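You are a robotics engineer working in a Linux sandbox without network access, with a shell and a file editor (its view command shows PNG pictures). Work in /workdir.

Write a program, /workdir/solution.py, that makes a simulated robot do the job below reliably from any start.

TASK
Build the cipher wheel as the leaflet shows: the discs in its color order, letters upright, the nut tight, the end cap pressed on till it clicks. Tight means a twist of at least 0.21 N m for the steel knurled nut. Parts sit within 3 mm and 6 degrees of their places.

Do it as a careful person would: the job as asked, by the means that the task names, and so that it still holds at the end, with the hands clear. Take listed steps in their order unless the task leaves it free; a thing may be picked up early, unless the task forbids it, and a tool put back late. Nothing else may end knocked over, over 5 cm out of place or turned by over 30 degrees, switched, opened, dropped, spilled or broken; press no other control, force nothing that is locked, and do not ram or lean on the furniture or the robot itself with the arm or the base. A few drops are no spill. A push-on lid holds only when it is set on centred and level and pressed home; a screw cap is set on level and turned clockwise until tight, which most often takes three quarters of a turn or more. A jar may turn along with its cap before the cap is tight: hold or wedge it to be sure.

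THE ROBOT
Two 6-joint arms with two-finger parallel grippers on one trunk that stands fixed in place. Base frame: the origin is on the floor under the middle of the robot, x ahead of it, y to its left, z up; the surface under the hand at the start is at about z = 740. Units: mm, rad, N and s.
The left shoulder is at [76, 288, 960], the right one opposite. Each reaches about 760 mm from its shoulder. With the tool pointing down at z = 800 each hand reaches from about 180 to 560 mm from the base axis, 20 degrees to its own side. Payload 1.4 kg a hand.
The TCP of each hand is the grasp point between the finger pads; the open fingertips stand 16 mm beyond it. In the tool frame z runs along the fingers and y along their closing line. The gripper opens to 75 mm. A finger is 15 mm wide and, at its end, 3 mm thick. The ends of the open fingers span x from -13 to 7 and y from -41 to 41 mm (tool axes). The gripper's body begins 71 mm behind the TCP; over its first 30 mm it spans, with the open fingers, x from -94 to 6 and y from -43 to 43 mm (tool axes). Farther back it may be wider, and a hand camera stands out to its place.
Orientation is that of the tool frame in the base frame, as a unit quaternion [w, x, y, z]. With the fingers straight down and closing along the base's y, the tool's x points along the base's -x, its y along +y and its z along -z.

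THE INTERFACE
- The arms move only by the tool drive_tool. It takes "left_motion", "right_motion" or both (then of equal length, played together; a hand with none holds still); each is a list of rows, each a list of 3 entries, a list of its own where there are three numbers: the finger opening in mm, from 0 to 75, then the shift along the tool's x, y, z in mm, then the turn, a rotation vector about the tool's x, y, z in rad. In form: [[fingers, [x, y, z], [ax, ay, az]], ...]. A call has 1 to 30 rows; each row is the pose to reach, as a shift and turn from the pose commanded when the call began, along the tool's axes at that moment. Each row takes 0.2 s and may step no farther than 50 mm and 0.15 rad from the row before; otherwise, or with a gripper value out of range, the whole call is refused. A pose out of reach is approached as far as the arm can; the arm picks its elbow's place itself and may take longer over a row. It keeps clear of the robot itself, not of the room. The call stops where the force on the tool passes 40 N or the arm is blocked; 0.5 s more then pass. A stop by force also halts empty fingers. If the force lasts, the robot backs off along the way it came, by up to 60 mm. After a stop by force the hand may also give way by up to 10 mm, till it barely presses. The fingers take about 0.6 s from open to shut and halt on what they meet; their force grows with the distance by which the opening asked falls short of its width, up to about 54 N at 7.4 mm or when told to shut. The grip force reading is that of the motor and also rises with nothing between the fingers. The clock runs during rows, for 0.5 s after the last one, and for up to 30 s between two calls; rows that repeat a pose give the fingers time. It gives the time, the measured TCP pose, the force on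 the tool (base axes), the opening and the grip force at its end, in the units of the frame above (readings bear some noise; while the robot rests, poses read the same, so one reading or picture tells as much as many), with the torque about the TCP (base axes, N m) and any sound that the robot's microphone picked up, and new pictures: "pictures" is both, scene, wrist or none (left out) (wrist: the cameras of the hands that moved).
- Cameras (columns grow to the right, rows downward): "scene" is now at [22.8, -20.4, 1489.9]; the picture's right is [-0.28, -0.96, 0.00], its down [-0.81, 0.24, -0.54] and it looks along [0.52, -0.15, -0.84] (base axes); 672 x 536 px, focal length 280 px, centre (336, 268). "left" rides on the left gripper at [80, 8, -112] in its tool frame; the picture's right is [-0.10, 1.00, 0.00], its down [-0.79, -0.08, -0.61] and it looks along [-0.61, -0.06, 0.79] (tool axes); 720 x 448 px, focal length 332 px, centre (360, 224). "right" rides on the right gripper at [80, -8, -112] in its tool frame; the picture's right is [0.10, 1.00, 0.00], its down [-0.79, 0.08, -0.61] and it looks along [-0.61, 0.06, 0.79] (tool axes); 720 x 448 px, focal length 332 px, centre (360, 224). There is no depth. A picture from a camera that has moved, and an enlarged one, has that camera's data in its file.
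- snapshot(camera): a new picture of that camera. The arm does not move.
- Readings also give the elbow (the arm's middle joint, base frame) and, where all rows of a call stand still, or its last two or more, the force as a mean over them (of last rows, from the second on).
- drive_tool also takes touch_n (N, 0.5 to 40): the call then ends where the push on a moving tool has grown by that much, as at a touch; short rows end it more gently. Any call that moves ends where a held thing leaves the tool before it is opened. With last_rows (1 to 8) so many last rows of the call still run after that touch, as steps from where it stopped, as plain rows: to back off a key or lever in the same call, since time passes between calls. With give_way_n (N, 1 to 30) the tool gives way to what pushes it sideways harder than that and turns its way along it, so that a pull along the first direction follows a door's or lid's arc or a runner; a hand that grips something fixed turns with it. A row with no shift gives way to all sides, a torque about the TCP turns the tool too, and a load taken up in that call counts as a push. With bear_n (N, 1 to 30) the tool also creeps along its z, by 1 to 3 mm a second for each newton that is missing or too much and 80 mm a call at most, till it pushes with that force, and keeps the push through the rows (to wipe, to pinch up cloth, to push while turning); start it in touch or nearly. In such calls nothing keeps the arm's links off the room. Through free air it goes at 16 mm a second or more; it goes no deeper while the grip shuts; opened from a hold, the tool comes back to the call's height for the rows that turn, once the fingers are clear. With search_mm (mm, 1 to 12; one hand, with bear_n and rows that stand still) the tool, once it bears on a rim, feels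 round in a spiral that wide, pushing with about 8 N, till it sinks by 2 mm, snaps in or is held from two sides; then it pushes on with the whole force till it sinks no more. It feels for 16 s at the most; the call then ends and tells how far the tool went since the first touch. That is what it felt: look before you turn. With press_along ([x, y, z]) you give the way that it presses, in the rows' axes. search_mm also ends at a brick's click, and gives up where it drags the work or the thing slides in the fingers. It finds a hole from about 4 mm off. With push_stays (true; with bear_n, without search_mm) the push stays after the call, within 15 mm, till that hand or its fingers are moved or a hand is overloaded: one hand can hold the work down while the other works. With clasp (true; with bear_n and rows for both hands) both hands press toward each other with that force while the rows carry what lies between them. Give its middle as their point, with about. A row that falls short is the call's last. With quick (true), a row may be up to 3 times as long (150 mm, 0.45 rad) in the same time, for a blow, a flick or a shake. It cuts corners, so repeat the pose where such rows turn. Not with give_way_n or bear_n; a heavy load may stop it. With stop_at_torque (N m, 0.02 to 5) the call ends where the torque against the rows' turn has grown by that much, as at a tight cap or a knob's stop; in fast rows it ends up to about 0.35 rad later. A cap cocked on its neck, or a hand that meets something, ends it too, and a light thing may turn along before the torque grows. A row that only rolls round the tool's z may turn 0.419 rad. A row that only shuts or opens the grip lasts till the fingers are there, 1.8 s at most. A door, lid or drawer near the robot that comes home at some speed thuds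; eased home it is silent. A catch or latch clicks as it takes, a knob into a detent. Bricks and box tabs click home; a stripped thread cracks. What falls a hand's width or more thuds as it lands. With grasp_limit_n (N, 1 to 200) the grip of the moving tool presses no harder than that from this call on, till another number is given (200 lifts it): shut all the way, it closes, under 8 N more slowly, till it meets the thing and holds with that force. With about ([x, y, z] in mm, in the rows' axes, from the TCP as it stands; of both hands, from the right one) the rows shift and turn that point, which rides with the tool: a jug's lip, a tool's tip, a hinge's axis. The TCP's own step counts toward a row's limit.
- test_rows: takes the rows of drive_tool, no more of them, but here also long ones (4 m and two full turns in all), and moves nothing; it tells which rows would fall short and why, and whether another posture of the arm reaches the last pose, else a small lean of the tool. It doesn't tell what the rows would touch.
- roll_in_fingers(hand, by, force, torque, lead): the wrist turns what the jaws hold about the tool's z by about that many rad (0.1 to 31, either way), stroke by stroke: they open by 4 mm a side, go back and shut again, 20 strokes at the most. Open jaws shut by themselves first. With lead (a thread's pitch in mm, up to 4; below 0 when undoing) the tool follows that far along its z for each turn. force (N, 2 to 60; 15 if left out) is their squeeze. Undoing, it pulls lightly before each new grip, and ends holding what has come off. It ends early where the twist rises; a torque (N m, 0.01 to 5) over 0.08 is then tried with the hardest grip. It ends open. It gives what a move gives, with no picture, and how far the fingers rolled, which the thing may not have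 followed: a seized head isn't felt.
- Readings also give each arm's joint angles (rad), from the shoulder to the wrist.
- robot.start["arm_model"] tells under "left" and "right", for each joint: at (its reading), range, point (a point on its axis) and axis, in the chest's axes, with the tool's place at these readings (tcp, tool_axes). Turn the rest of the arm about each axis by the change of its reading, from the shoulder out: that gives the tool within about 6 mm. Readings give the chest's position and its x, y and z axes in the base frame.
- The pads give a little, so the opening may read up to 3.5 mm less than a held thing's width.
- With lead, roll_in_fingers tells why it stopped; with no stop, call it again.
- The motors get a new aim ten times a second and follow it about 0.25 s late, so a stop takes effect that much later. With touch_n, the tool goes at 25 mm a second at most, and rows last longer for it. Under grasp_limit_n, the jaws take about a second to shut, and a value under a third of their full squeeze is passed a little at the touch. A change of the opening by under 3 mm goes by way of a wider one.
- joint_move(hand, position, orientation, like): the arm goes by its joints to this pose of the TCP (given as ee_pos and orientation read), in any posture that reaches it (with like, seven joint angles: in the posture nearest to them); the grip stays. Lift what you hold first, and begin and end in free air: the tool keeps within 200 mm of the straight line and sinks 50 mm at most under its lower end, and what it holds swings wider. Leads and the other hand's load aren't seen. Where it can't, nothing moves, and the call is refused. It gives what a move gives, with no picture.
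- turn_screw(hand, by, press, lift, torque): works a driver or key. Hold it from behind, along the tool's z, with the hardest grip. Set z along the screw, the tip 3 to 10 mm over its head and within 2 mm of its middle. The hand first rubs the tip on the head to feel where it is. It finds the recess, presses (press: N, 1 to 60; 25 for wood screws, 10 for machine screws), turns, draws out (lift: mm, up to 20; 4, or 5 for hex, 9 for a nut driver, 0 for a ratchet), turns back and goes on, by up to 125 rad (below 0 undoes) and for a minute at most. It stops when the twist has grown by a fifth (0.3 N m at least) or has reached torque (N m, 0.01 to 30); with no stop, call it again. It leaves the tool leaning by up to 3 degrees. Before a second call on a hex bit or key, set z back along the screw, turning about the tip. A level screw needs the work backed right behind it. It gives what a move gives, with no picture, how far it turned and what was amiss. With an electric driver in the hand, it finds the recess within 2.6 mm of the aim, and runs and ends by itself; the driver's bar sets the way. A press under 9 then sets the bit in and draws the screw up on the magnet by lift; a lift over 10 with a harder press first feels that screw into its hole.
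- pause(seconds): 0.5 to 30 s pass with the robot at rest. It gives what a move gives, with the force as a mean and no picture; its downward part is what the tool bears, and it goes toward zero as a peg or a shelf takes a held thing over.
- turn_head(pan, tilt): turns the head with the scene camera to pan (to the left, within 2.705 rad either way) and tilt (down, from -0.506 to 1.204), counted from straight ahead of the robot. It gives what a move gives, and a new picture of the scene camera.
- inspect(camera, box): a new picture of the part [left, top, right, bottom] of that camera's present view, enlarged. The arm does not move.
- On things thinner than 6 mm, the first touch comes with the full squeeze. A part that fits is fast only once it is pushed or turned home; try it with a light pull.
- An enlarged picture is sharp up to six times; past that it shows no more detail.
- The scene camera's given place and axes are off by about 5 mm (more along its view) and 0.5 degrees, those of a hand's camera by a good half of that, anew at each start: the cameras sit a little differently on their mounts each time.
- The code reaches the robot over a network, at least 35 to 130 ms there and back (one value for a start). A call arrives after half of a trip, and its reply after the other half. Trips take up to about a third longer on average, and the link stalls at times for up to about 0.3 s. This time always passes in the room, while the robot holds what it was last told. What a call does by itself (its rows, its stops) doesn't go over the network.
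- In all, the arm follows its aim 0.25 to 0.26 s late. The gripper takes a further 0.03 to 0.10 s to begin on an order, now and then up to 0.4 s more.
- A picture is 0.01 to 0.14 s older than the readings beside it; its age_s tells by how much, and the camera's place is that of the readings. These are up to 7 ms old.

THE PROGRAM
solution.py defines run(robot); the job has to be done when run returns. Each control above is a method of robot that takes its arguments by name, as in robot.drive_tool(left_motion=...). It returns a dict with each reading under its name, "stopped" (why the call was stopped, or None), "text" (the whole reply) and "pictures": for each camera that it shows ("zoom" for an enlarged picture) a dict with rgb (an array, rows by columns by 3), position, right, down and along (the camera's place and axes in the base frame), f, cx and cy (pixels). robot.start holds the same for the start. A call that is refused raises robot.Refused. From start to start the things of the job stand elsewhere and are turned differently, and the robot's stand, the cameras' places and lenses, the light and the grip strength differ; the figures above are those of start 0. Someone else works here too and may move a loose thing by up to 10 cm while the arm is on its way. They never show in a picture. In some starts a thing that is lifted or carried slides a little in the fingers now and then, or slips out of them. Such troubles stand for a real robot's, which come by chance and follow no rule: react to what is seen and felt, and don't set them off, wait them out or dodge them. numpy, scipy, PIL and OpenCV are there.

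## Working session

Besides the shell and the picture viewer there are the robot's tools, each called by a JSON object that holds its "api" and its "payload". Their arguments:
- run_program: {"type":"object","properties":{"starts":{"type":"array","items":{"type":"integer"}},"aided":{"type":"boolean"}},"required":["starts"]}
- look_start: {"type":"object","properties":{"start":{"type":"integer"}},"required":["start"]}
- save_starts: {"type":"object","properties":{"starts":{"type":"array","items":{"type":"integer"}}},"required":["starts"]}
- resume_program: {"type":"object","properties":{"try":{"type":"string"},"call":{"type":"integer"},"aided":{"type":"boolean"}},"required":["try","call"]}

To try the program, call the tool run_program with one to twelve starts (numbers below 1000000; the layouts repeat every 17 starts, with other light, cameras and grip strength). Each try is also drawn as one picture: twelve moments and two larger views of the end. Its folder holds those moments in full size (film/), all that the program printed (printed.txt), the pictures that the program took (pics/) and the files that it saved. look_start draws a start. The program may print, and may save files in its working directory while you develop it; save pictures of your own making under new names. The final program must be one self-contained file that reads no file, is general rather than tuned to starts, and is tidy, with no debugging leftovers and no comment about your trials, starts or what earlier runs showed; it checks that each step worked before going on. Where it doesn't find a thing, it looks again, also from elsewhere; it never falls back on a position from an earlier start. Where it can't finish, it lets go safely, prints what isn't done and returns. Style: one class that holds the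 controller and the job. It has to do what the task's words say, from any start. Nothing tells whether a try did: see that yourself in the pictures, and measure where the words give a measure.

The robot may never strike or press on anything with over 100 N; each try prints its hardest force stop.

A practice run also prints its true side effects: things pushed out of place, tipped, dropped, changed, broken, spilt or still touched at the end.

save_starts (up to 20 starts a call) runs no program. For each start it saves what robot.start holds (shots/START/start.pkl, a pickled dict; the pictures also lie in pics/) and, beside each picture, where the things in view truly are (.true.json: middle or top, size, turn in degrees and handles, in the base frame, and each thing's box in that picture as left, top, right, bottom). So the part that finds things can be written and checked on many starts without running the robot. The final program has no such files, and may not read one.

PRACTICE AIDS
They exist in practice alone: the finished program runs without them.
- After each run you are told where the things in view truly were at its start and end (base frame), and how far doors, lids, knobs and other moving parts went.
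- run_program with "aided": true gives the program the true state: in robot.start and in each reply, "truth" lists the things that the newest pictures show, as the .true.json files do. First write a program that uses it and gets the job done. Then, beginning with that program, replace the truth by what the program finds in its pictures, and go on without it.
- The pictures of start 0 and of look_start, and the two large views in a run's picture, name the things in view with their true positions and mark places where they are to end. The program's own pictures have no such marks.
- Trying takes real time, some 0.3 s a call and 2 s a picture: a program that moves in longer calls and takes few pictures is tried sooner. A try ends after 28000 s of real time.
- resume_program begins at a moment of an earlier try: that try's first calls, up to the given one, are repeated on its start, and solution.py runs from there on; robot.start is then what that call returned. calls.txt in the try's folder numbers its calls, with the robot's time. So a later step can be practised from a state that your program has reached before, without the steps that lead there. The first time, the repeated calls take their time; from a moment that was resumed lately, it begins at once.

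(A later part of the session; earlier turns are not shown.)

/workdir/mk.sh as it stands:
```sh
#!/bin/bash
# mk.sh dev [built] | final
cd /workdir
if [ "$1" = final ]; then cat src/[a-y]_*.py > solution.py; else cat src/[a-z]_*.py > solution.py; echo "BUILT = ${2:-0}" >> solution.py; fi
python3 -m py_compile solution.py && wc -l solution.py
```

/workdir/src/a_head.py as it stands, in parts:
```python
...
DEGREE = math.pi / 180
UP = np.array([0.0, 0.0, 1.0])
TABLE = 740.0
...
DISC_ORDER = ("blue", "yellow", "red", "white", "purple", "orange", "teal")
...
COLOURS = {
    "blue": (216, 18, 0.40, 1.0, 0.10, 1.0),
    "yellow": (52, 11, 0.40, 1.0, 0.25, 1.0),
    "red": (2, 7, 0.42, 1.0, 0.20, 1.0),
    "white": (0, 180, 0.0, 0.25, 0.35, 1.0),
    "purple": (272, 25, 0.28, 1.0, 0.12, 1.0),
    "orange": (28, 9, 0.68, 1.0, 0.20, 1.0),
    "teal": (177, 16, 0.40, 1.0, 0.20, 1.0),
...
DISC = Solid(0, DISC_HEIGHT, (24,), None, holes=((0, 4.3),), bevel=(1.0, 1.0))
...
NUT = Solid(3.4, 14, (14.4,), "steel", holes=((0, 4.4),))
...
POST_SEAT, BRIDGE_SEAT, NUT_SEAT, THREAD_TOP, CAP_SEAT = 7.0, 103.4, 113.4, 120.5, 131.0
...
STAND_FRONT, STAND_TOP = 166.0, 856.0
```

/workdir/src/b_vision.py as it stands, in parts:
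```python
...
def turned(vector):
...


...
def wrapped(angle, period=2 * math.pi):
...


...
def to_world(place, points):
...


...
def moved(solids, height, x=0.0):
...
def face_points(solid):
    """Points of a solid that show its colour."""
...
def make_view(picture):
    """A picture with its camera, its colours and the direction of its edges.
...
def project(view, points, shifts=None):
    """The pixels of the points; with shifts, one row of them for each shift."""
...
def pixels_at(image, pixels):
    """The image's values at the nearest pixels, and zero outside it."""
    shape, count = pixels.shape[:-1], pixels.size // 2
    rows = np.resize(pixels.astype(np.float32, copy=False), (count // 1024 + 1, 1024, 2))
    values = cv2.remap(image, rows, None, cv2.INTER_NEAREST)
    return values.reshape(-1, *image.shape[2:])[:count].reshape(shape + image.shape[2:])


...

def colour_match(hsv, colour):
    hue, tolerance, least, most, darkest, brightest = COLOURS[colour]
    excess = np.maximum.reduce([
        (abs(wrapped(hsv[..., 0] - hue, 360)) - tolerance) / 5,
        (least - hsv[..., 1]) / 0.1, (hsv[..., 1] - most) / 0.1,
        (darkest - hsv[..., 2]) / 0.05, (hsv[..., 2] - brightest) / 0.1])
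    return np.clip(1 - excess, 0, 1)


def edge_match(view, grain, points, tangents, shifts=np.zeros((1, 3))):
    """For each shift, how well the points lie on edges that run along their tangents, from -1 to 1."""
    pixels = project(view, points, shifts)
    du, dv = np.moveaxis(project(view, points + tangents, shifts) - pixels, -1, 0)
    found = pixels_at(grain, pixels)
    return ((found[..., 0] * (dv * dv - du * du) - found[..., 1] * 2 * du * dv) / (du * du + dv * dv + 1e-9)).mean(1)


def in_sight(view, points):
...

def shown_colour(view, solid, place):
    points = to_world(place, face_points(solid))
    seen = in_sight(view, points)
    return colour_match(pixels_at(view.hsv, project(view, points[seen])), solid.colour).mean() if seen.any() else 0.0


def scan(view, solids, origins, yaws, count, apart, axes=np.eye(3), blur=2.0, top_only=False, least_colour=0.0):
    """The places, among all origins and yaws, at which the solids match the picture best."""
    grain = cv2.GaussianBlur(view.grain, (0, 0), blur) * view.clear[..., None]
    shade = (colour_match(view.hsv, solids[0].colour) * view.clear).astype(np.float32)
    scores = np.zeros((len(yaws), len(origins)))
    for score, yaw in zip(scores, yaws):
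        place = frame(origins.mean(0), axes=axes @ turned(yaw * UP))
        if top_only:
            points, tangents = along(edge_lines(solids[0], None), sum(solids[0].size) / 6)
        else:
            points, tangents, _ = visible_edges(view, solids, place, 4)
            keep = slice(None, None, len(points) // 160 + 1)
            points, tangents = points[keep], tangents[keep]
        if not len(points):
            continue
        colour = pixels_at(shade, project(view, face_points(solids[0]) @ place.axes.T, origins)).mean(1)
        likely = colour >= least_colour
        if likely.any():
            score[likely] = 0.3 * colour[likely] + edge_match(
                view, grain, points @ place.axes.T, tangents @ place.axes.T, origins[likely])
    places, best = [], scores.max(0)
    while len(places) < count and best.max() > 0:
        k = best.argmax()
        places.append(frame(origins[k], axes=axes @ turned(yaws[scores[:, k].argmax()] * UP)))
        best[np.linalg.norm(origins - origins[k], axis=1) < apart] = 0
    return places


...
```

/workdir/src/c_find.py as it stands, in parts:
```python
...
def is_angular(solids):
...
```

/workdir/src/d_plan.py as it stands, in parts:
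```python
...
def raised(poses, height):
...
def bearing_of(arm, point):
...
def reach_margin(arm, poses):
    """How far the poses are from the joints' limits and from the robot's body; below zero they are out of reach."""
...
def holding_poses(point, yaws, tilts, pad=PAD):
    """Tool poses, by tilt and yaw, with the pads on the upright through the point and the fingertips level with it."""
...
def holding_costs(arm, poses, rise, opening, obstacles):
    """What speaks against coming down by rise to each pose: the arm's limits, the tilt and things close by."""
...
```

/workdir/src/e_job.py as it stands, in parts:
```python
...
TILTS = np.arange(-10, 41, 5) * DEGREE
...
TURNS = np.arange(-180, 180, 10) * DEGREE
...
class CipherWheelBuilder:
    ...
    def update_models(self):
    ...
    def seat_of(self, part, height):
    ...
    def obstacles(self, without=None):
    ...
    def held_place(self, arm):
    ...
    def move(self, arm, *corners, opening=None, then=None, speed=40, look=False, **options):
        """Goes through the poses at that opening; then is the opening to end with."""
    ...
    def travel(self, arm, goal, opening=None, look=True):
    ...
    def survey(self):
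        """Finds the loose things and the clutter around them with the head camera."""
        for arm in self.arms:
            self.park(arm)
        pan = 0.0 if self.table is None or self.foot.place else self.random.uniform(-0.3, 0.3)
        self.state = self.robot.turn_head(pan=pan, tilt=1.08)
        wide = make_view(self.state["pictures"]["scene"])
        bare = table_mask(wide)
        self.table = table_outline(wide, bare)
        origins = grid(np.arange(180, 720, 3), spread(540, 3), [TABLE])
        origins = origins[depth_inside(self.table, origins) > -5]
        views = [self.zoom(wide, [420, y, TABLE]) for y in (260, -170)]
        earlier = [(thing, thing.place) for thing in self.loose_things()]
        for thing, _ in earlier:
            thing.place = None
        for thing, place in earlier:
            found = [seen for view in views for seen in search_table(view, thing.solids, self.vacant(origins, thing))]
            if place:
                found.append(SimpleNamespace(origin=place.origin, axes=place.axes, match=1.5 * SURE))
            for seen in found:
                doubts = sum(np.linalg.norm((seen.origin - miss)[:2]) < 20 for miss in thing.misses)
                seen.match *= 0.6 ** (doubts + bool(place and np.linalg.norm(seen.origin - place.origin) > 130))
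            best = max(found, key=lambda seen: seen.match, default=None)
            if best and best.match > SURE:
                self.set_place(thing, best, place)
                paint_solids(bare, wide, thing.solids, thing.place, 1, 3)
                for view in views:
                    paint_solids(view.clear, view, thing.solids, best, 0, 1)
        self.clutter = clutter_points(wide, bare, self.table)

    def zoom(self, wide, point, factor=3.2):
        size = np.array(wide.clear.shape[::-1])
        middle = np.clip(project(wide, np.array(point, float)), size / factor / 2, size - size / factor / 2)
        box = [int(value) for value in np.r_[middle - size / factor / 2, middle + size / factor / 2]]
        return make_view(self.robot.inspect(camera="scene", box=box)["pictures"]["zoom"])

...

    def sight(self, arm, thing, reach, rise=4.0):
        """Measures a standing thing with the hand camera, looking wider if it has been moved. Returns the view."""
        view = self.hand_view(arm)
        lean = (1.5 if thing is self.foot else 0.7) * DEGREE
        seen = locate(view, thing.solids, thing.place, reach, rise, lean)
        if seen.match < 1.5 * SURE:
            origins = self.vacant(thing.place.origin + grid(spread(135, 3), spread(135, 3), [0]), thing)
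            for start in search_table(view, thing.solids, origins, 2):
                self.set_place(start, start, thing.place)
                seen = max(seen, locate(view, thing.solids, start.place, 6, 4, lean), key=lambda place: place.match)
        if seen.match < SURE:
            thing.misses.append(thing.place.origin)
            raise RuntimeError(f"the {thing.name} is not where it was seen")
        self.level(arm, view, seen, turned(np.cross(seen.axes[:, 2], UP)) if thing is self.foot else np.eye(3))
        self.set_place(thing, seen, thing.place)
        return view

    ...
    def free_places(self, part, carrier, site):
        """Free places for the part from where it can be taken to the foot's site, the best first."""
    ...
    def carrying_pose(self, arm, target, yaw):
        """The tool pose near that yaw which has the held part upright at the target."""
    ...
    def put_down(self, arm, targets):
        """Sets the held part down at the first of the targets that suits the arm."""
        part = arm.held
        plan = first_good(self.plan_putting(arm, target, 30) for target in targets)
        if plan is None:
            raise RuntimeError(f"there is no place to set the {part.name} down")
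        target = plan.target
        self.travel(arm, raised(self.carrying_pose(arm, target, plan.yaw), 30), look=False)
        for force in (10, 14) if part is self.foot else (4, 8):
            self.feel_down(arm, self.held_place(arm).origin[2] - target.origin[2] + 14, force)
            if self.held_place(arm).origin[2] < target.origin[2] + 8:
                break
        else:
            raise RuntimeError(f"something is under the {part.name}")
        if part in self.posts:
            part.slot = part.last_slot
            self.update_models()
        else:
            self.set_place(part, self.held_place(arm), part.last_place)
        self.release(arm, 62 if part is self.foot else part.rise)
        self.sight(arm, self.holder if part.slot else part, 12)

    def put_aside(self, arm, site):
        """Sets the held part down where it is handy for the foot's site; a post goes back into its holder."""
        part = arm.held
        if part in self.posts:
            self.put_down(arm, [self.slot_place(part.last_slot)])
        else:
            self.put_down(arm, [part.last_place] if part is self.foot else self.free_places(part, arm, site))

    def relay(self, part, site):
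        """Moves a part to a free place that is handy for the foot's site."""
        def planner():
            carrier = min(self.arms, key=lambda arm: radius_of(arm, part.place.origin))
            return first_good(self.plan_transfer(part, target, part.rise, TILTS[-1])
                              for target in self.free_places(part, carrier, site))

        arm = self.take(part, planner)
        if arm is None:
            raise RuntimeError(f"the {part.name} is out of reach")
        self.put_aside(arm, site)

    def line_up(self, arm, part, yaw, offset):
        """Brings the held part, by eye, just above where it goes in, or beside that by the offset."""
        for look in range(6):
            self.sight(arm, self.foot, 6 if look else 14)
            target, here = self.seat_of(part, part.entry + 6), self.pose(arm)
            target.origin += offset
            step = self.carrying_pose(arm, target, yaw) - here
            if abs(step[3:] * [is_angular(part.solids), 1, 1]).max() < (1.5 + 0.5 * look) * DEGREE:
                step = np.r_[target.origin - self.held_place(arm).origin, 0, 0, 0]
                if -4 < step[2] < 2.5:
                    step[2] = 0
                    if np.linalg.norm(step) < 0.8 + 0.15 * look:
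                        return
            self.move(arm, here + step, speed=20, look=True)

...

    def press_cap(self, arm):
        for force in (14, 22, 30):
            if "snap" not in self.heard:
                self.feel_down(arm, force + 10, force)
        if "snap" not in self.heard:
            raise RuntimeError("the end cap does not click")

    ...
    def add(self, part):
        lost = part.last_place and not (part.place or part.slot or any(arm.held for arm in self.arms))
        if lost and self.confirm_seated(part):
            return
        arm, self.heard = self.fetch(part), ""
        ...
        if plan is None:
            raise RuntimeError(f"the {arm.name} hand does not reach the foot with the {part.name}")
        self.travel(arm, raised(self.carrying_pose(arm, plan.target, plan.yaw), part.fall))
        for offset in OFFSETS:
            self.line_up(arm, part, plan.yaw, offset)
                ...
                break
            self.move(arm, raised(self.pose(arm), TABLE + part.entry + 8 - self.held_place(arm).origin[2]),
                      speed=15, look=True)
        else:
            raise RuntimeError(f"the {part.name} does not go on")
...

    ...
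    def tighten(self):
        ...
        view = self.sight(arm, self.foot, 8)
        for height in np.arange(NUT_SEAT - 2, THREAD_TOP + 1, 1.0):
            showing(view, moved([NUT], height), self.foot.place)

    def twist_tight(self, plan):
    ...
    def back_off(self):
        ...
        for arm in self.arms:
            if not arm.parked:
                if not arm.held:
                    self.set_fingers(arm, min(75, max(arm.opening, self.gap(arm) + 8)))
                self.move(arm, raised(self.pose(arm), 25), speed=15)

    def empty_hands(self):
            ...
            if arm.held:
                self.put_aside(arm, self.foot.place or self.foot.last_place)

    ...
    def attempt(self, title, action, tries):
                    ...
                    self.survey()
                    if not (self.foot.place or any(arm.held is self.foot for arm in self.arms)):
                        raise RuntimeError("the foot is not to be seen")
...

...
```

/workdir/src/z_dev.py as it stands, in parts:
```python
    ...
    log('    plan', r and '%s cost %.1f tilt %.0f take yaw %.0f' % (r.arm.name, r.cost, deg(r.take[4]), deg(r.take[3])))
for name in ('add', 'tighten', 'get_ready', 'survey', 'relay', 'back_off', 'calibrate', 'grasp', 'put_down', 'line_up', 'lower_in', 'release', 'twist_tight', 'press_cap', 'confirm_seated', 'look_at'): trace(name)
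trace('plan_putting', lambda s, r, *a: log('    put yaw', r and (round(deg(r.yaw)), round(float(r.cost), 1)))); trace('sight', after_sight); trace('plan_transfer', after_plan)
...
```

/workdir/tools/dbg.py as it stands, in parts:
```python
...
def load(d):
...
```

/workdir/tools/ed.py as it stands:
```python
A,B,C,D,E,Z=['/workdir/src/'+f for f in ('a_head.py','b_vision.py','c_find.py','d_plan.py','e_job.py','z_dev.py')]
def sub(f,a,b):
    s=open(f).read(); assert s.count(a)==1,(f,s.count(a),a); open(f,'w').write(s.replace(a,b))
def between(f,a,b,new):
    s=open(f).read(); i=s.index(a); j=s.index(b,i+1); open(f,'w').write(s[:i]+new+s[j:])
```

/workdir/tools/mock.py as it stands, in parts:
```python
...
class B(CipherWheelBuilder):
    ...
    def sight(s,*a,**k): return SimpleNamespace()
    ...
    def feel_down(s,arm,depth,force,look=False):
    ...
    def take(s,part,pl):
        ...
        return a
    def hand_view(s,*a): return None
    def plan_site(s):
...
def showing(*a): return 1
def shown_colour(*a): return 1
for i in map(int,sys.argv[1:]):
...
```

```bash
cd /workdir && rm -rf src_v2 && cp -r src src_v2 && cat > /tmp/e1.py <<'EOF'
exec(open('/workdir/tools/ed.py').read())
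# colours
sub(A,'"yellow": (52, 11,','"yellow": (50, 11,')
sub(A,'"red": (2, 7,','"red": (3, 8,')
sub(A,'"orange": (28, 9,','"orange": (27, 8,')
between(B,'def colour_match','def edge_match','''def colour_match(hsv, colour):
    """How well the pixels fit the colour, from 0 to 1. Glare pales a colour and turns warm hues toward yellow."""
    hue, tolerance, least, most, darkest, brightest = COLOURS[colour]
    hues, saturations, values = np.moveaxis(hsv, -1, 0)
    glare = np.clip((values - 0.94) / 0.04, 0, 1)
    hues, paled = hues - glare * np.interp(hues, [10, 40, 62, 70], [0, 10, 10, 0]), 1 - 0.6 * glare
    excess = np.maximum.reduce([
        (abs(wrapped(hues - hue, 360)) - tolerance) / 5,
        (least * paled - saturations) / 0.1, (saturations - most * (1 if least else paled)) / 0.1,
        (darkest - values) / 0.05, (values - brightest) / 0.1])
    return np.clip(1 - excess, 0, 1)


''')
between(B,'def shown_colour','def scan','''def shown_colour(view, solid, place):
    """How well the solid shows its colour; below zero for a disc that plainly shows another disc's."""
    points = to_world(place, face_points(solid))
    hsv = pixels_at(view.hsv, project(view, points[in_sight(view, points)]))
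    if not len(hsv):
        return 0.0
    rivals = DISC_ORDER if solid.size == DISC.size else [solid.colour]
    scores = {colour: colour_match(hsv, colour).mean() for colour in rivals}
    return max(3 * scores[solid.colour] - 2 * max(scores.values()), -0.5)


''')
sub(B,'''    values = cv2.remap(image, rows, None, cv2.INTER_NEAREST)''','''    values = cv2.remap(image, rows, None, cv2.INTER_NEAREST)''')
# zoom on the table
sub(E,'''        views = [self.zoom(wide, [420, y, TABLE]) for y in (260, -170)]''','''        views = [self.zoom(wide, origins[abs(origins[:, 1] - y) < 150]) for y in (260, -170)]''')
between(E,'    def zoom(','    def hand_view','''    def zoom(self, wide, points, factor=3.2):
        """An enlarged picture of that stretch of the table; the dark floor would spoil its exposure."""
        size, pixels = np.array(wide.clear.shape[::-1]), project(wide, points)
        half = size / factor / 2
        middle = np.clip([pixels[:, 0].mean(), pixels[:, 1].max() + 6 - half[1]], half, size - half)
        box = [int(value) for value in np.r_[middle - half, middle + half]]
        return make_view(self.robot.inspect(camera="scene", box=box)["pictures"]["zoom"])

''')
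# lean prior
sub(E,'''    def sight(self, arm, thing, reach, rise=4.0):
        """Measures a standing thing with the hand camera, looking wider if it has been moved. Returns the view."""
        view = self.hand_view(arm)
        lean = (1.5 if thing is self.foot else 0.7) * DEGREE
''','''    def sight(self, arm, thing, reach, rise=4.0, lean=None):
        """Measures a standing thing with the hand camera, looking wider if it has been moved. Returns the view."""
        view = self.hand_view(arm)
        lean = lean or (1.5 if thing is self.foot else 0.7) * DEGREE
''')
between(E,'    def line_up(','    def press_cap','''    def peek(self, arm, part, plan):
        """Takes the held part to the foot, but so far aside that the camera still sees the axle's tip."""
        above = raised(self.carrying_pose(arm, plan.target, plan.yaw), part.fall)
        ahead, left = turned(above[3] * UP).T[:2]
        aside = [0 * left] if part in self.posts else [-(part.solids[0].size[0] + 5) * ahead]
        if part is self.bridge:
            aside = [25 * left, -25 * left]
        poses = above + np.pad(aside, ((0, 0), (0, 3)))
        self.travel(arm, poses[reach_margin(arm, poses).argmax()])
        self.sight(arm, self.foot, 14)

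    def line_up(self, arm, part, yaw, offset):
        """Brings the held part, by eye, just above where it goes in, or beside that by the offset."""
        for look in range(7):
            target, here = self.seat_of(part, part.entry + 6), self.pose(arm)
            target.origin += offset
            step = self.carrying_pose(arm, target, yaw) - here
            if abs(step[3:] * [is_angular(part.solids), 1, 1]).max() < (1.5 + 0.5 * look) * DEGREE:
                step = np.r_[target.origin - self.held_place(arm).origin, 0, 0, 0]
                if -4 < step[2] < 2.5:
                    step[2] = 0
                    if look and np.linalg.norm(step) < 0.7 + 0.15 * look:
                        return
            self.move(arm, here + step, speed=20, look=True)
            self.sight(arm, self.foot, 6, lean=0.3 * DEGREE)

    def lower_in(self, arm, part):
        """Lowers the held part by feel, and tells whether it has gone in."""
        for force in (5, 9):
            height = self.held_place(arm).origin[2] - TABLE
            self.feel_down(arm, height - part.lowest + 6 * (part.lowest == part.seat), force)
            miss = self.held_place(arm).origin - self.seat_of(part, part.lowest).origin
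            if miss[2] < 4:
                return np.hypot(*miss[:2]) < 12
        return False

''')
sub(E,'''        self.travel(arm, raised(self.carrying_pose(arm, plan.target, plan.yaw), part.fall))
''','''        self.peek(arm, part, plan)
''')
sub(E,'''            self.move(arm, raised(self.pose(arm), TABLE + part.entry + 8 - self.held_place(arm).origin[2]),
                      speed=15, look=True)
''','''            self.move(arm, raised(self.pose(arm), TABLE + part.entry + 8 - self.held_place(arm).origin[2]), speed=15)
''')
# foot: it may have slid down in the fingers
sub(E,'''        for force in (10, 14) if part is self.foot else (4, 8):
            self.feel_down(arm, self.held_place(arm).origin[2] - target.origin[2] + 14, force)
            if self.held_place(arm).origin[2] < target.origin[2] + 8:
                break
        else:
            raise RuntimeError(f"something is under the {part.name}")
''','''        for force in (10, 14) if part is self.foot else (4, 8):
            self.feel_down(arm, self.held_place(arm).origin[2] - target.origin[2] + 14, force)
            if self.held_place(arm).origin[2] < target.origin[2] + 8:
                break
''')
# dragging
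sub(E,'''    def relay(self, part, site):''','''    def drag_out(self, part):
        """Slides a flat part away from the robot's stand, with the shut fingers on its top."""
        top, choices = part.solids[0].high * UP, []
        for arm in self.arms:
            poses = holding_poses(part.place.origin + top, bearing_of(arm, part.place.origin) + TURNS, TILTS)
            costs = holding_costs(arm, poses, part.rise, 0, self.obstacles(part))
            choices.append((costs.min(), arm, poses[costs.argmin()]))
        cost, arm, pose = min(choices, key=lambda choice: choice[0])
        if cost == np.inf:
            raise RuntimeError(f"the {part.name} is out of reach")
        self.travel(arm, raised(pose, part.rise), 40)
        self.sight(arm, part, 18)
        self.move(arm, raised(holding_poses(part.place.origin + top, pose[3:4], pose[4:5])[0], 12), opening=0)
        self.feel_down(arm, 25, 4)
        self.move(arm, self.pose(arm) + [45, 0, -5, 0, 0, 0], speed=10)
        part.place.origin[0] += 45
        self.move(arm, raised(self.pose(arm), part.rise), opening=40, look=True)
        self.sight(arm, part, 18)

    def relay(self, part, site):''')
sub(E,'''        arm = self.take(part, planner)
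        if arm is None:
            raise RuntimeError(f"the {part.name} is out of reach")
        self.put_aside(arm, site)
''','''        arm = self.take(part, planner)
        if arm:
            self.put_aside(arm, site)
        elif part.place.origin[0] < STAND_FRONT + 130:
            self.drag_out(part)
        else:
            raise RuntimeError(f"the {part.name} is out of reach")
''')
sub(E,'''        for height in np.arange(NUT_SEAT - 2, THREAD_TOP + 1, 1.0):
            showing(view, moved([NUT], height), self.foot.place)
''','''        shown = max(np.arange(NUT_SEAT, THREAD_TOP + 1), key=lambda z: showing(view, moved([NUT], z), self.foot.place))
        if min(shown, self.nut_height) > NUT_SEAT + 2.5:
            raise RuntimeError("the nut sticks above the bridge")
        self.nut_height = NUT_SEAT
        self.update_models()
''')
sub(E,'''            if not arm.parked:
                if not arm.held:
''','''            if arm.held is self.foot:
                self.put_down(arm, [self.foot.last_place])
            elif not arm.parked:
                if not arm.held:
''')
sub(E,'''self.put_down(arm, [part.last_place] if part is self.foot else self.free_places(part, arm, site))''','''self.put_down(arm, self.free_places(part, arm, site))''')
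sub(E,'''                self.put_aside(arm, self.foot.place or self.foot.last_place)''','''                self.put_aside(arm, self.foot.place)''')
sub(E,'''                    if not (self.foot.place or any(arm.held is self.foot for arm in self.arms)):''','''                    if not self.foot.place:''')
sub(Z,"'press_cap', 'confirm_seated', 'look_at')","'press_cap', 'confirm_seated', 'look_at', 'drag_out', 'peek')")
EOF
python3 /tmp/e1.py && ./mk.sh dev && cat > tools/colours3.py <<'EOF'
exec(open('/workdir/tools/dbg.py').read())
S=pickle.load(open('dev/colours.pkl','rb'))
worst=[]
for d,n,scene,name,top,side in S:
    hsv=cv2.cvtColor(np.float32(top[24:48])[None],cv2.COLOR_RGB2HSV)[0]
    sc={c:colour_match(hsv,c).mean() for c in DISC_ORDER}
    o=sorted(((v,c) for c,v in sc.items() if c!=name))[-1]
    worst.append((round(float(sc[name]-o[0]),2),d,n,scene,name,round(float(sc[name]),2),o[1]))
for w in sorted(worst)[:10]: print(w)
EOF
python3 tools/colours3.py; sed -n 1,200p tools/mock.py | head -80
```

```text
1568 solution.py
(0.29, '018_start36', 7, np.True_, 'yellow', 0.7, 'white')
(0.35, '014_start34', 107, np.False_, 'teal', 0.35, 'yellow')
(0.37, '014_start31', 104, np.False_, 'teal', 0.38, 'white')
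(0.37, '016_start34', 108, np.False_, 'teal', 0.37, 'yellow')
(0.43, '018_start42', 87, np.False_, 'purple', 0.73, 'white')
(0.45, '018_start52', 97, np.False_, 'teal', 0.54, 'white')
(0.46, '018_start36', 117, np.False_, 'purple', 0.78, 'white')
(0.49, '014_start34', 43, np.False_, 'yellow', 0.81, 'orange')
(0.57, '016_start34', 43, np.False_, 'yellow', 0.85, 'orange')
(0.58, '014_start31', 50, np.False_, 'yellow', 0.84, 'orange')
"""Kinematic dry run of the planner on the true layouts."""
exec(open('/workdir/tools/dbg.py').read())
np.set_printoptions(precision=0)
def layout(i):
    out=[];on=False
    for l in open('/workdir/view/layouts.txt'):
        if l.startswith('=='): on=int(l.split()[1])==i;continue
        if on:
            name=l[:l.index('[')].strip();p=l.replace('[','|').replace(']','|').split('|')
            out.append((name,np.array(eval(p[1])),np.array(eval(p[3])),float(p[4].split()[0])))
    return out
class Rob:
    Refused=KeyError
    def __init__(s,i):
        s.start=pickle.load(open(f'/workdir/shots/{i}/start.pkl','rb'));s.s={k:v for k,v in s.start.items() if k!='pictures'};s.s['pictures']={};s.t=0;s.worst=(99,99);s.width=0;s.calls=0;s.pics=0
    def drive_tool(s,pictures,about=(0,0,0),**kw):
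        h='left' if 'left_motion' in kw else 'right';rows=kw[h+'_motion'];assert len(rows)<=30
        p=np.array(s.s[h+'_ee_pos']);R=qm(s.s[h+'_orientation']);arm=[a for a in s.b.arms if a.name==h][0]
        last=(p,R);P=[]
        for g,d,w in rows:
            R2=R@turned(w);p2=p+R@(np.array(d)+about)-R2@about
            roll=abs(np.array(w)[:2]).max()<1e-9
            assert np.linalg.norm(p2-last[0])<=50 and Rotation.from_matrix(last[1].T@R2).magnitude()<=(.419 if roll else .15),(p2-last[0],w)
            last=(p2,R2);P.append(pose_of(arm,frame(p2+arm.shift,axes=arm.lean@R2)))
        P=np.array(P);m=reach_margin(arm,P).min()
        c=clearance(P,s.b.obstacles(),arm.held.width if arm.held else max(g,arm.opening),arm.held.solids if arm.held else (),arm.grip).min() if s.routing else 99
        if m<0 or c<8 and 'post' not in s.step:
            O=s.b.obstacles();args=(arm.held.width if arm.held else max(g,arm.opening),arm.held.solids if arm.held else (),arm.grip)
            k=clearance(P,O,*args).argmin();O=O[np.linalg.norm(O-P[k,:3],axis=1)<260];o=O[np.argmin([clearance(P[k:k+1],q[None],*args)[0] for q in O])]
            s.notes.append('%s m%.0f c%.0f row %d/%d at %s obs %s'%(s.step,m,c,k,len(P),P[k]*[1,1,1,57,57,57],o))
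        q=Rotation.from_matrix(R2).as_quat();s.t+=len(rows)*.2+.5;s.calls+=1;s.pics+=pictures!='none'
        s.s=dict(s.s);s.s.update({h+'_ee_pos':list(p2),h+'_orientation':[q[3],*q[:3]],h+'_finger_gap':max(g,s.width if g==0 else 0),'stopped':None,'heard':'snap','left_moment':[0,0,.4],'right_moment':[0,0,.4]})
        if 'stop_at_torque' in kw and s.b.nut_height<114.2: s.s['stopped']='torque'
        return s.s
class B(CipherWheelBuilder):
    def survey(s):
        for a in s.arms: s.park(a)
        s.table=np.array([[-1,0,min(t[1][0] for t in s.L)-35.]]);C=[]
        posts=[t for t in s.L if t[0]=='brass post']
        d=posts[0][1]-posts[1][1];s.holder.place=frame([*((posts[0][1]+posts[1][1])/2)[:2],TABLE],math.atan2(d[1],d[0]))
        for name,c,size,yaw in s.L:
            th=[t for t in s.loose_things() if t is not s.holder and {'nut':'knurled'}.get(t.name,t.name.replace(' disc',' cipher')) in name]
            pl=frame([c[0],c[1],TABLE],yaw*DEGREE)
            if th: th[0].place=pl
            elif 'post' not in name and 'leaflet' not in name: C.append(to_world(pl,surface_points([Solid(0,size[2],(size[0]/2,size[1]/2),None)])))
        blue=s.discs[0].place.origin
        C.append(np.array([[blue[0]+95+sg*96*(1-z/265),y,TABLE+z] for y in np.arange(-500,-80,12)+min(blue[1],-150) for z in range(0,265,12) for sg in(-1,1)],float))
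        s.clutter=np.vstack(C)
    def sight(s,*a,**k): return SimpleNamespace()
    def measure_errors(s,arm):
        s.travel(arm,s.viewpoint(arm,s.foot.place.origin),75);return np.eye(3),np.zeros(3)
    def go_round(s,*a):
        s.robot.routing=True;super().go_round(*a);s.robot.routing=False
    def grasp(s,arm,part,pl): s.robot.width=part.width;super().grasp(arm,part,pl)
    def feel_down(s,arm,depth,force,look=False):
        if arm.held:
            o=s.held_place(arm).origin;floor=arm.held.seat if s.foot.place and np.linalg.norm((o-s.foot.place.origin)[:2])<45 else 0
            room=o[2]-TABLE-floor
        else: room=s.tip_height(arm)
        super().feel_down(arm,min(depth,room),force,look);return room<depth
    def add(s,part): s.robot.step=part.name;super().add(part)
    def take(s,part,pl):
        last=[]
        def p2(): last.append(pl());return last[-1]
        a=super().take(part,p2);r=last[-1]
        if r: s.out.append('%s:%s%d/%.0f'%(part.name[:3],r.arm.name[0].upper(),round(r.take[4]/DEGREE),r.cost))
        return a
    def hand_view(s,*a): return None
    def plan_site(s):
        r=super().plan_site();s.out.append('site %s->%s'%(s.foot.place.origin[:2],r[0].origin[:2]));return r
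    def plan_strokes(s):
        s.robot.step='turn';r=super().plan_strokes();s.out.append('turn %s%d %d'%(r.arm.name[0],round(r.tilt/DEGREE),np.degrees(r.first-r.last)));return r
def showing(*a): return 1
def shown_colour(*a): return 1
for i in map(int,sys.argv[1:]):
    r=Rob(i);b=B(r);r.b=b;b.L=layout(i);b.out=[];r.notes=[];r.step='ready';r.routing=False;t=time.time()
    b.build()
    print(i,'sim %.0f calls %d pics %d cpu %.0f'%(r.t,r.calls,r.pics,time.time()-t),' '.join(b.out),r.notes,flush=True)
```

```bash
cd /workdir && ls && cat mk.sh && wc -l src/*.py solution.py && cat src/a_head.py
```

```text
__pycache__
dev
mk.sh
pics
runs
shots
solution.py
src
src_v0
src_v1
src_v2
start0
tools
view
#!/bin/bash
# mk.sh dev [built] | final
cd /workdir
if [ "$1" = final ]; then cat src/[a-y]_*.py > solution.py; else cat src/[a-z]_*.py > solution.py; echo "BUILT = ${2:-0}" >> solution.py; fi
python3 -m py_compile solution.py && wc -l solution.py
    71 src/a_head.py
   310 src/b_vision.py
   136 src/c_find.py
   150 src/d_plan.py
   802 src/e_job.py
    98 src/z_dev.py
  1568 solution.py
  3135 total
"""Builds the cipher wheel with two arms: discs, posts, bridge, nut and end cap on the foot.

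The head camera finds the parts. A hand camera then measures each part before it is grasped, and
again, together with the foot, before it is set on. Lengths are in mm, angles in rad. A tool pose
is the vector (x, y, z, yaw, tilt, side); a part's origin is the middle of its underside.
"""
import math
from collections import namedtuple
from functools import partial
from types import SimpleNamespace

import cv2
import numpy as np
from scipy import ndimage
from scipy.spatial import ConvexHull, cKDTree
from scipy.spatial.transform import Rotation

DEGREE = math.pi / 180
UP = np.array([0.0, 0.0, 1.0])
TABLE = 740.0
SIDE = {"left": 1, "right": -1}

# The leaflet's order of the discs, from the foot up.
DISC_ORDER = ("blue", "yellow", "red", "white", "purple", "orange", "teal")

# Hue, hue tolerance, saturation range and brightness range of the surfaces.
COLOURS = {
    "blue": (216, 18, 0.40, 1.0, 0.10, 1.0),
    "yellow": (50, 11, 0.40, 1.0, 0.25, 1.0),
    "red": (3, 8, 0.42, 1.0, 0.20, 1.0),
    "white": (0, 180, 0.0, 0.25, 0.35, 1.0),
    "purple": (272, 25, 0.28, 1.0, 0.12, 1.0),
    "orange": (27, 8, 0.68, 1.0, 0.20, 1.0),
    "teal": (177, 16, 0.40, 1.0, 0.20, 1.0),
    "steel": (0, 180, 0.0, 0.27, 0.10, 1.0),
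    "maple": (47, 14, 0.15, 0.56, 0.30, 1.0),
    "green": (128, 48, 0.12, 0.60, 0.06, 0.60),
    "brass": (36, 20, 0.70, 1.0, 0.10, 1.0),
    "grey": (0, 180, 0.0, 0.32, 0.12, 0.75),
}

# An upright cylinder (size: radius) or box (size: half length, half width), centred at x on the
# part's long axis. Holes in its top are (x, radius); bevel rounds its (lower, upper) rim.
Solid = namedtuple("Solid", "low high size colour x holes bevel", defaults=(0.0, (), (0.0, 0.0)))

PLATE_TOP, AXLE_TOP, DISC_HEIGHT, TENON, POST_SPAN, HOLDER_SPAN = 16.6, 140.5, 12.0, 9.6, 40.0, 24.0
PLATE = Solid(0, PLATE_TOP, (60, 40), "green", holes=((-POST_SPAN, 4), (POST_SPAN, 4)))
HOLDER = Solid(0, 16, (45, 17), "grey", holes=((-HOLDER_SPAN, 4), (HOLDER_SPAN, 4)))
DISC = Solid(0, DISC_HEIGHT, (24,), None, holes=((0, 4.3),), bevel=(1.0, 1.0))
BRIDGE = Solid(0, 10, (52, 12), "maple", holes=((-POST_SPAN, 4.3), (0, 4.3), (POST_SPAN, 4.3)))
NUT = Solid(3.4, 14, (14.4,), "steel", holes=((0, 4.4),))
CAP = Solid(0, 20, (8,), "white", bevel=(0.0, 7.0))
POST = (Solid(TENON, 96.4, (7,), "brass"), Solid(0, TENON, (3.9,), None, bevel=(3.0, 0.0)),
        Solid(96.4, 106, (3.9,), None, bevel=(0.0, 3.0)))

# Heights above the foot's underside.
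POST_SEAT, BRIDGE_SEAT, NUT_SEAT, THREAD_TOP, CAP_SEAT = 7.0, 103.4, 113.4, 120.5, 131.0
# The axle would meet the palm if a disc were carried lower; from here it slides down.
DISC_RELEASE = 66.0
NUT_LEAD = 1.25
# In N m: the twist that counts as tight, and what the wrist's friction adds to its reading.
NUT_TWIST, WRIST_FRICTION = 0.21, 0.07

# Points of the tool: the middle of the pads near their ends, the ends' corners, and corners of the open hand.
PAD = np.array([-2.0, 0.0, 10.0])
FINGERTIPS = np.array([[6.0, 0.0, 16.0], [-8.0, 0.0, 16.0]])
HAND = np.array([(x, sign * y, z) for sign in (-1, 1) for x, y, z in (
    (7, 42, 16), (-13, 42, 16), (7, 50, -14), (-28, 50, -14), (7, 62, -28), (-60, 64, -28), (-94, 64, -66),
    (112, 32, -98), (112, 32, -140))], float)
# The front and the top of the robot's stand.
STAND_FRONT, STAND_TOP = 166.0, 856.0
```

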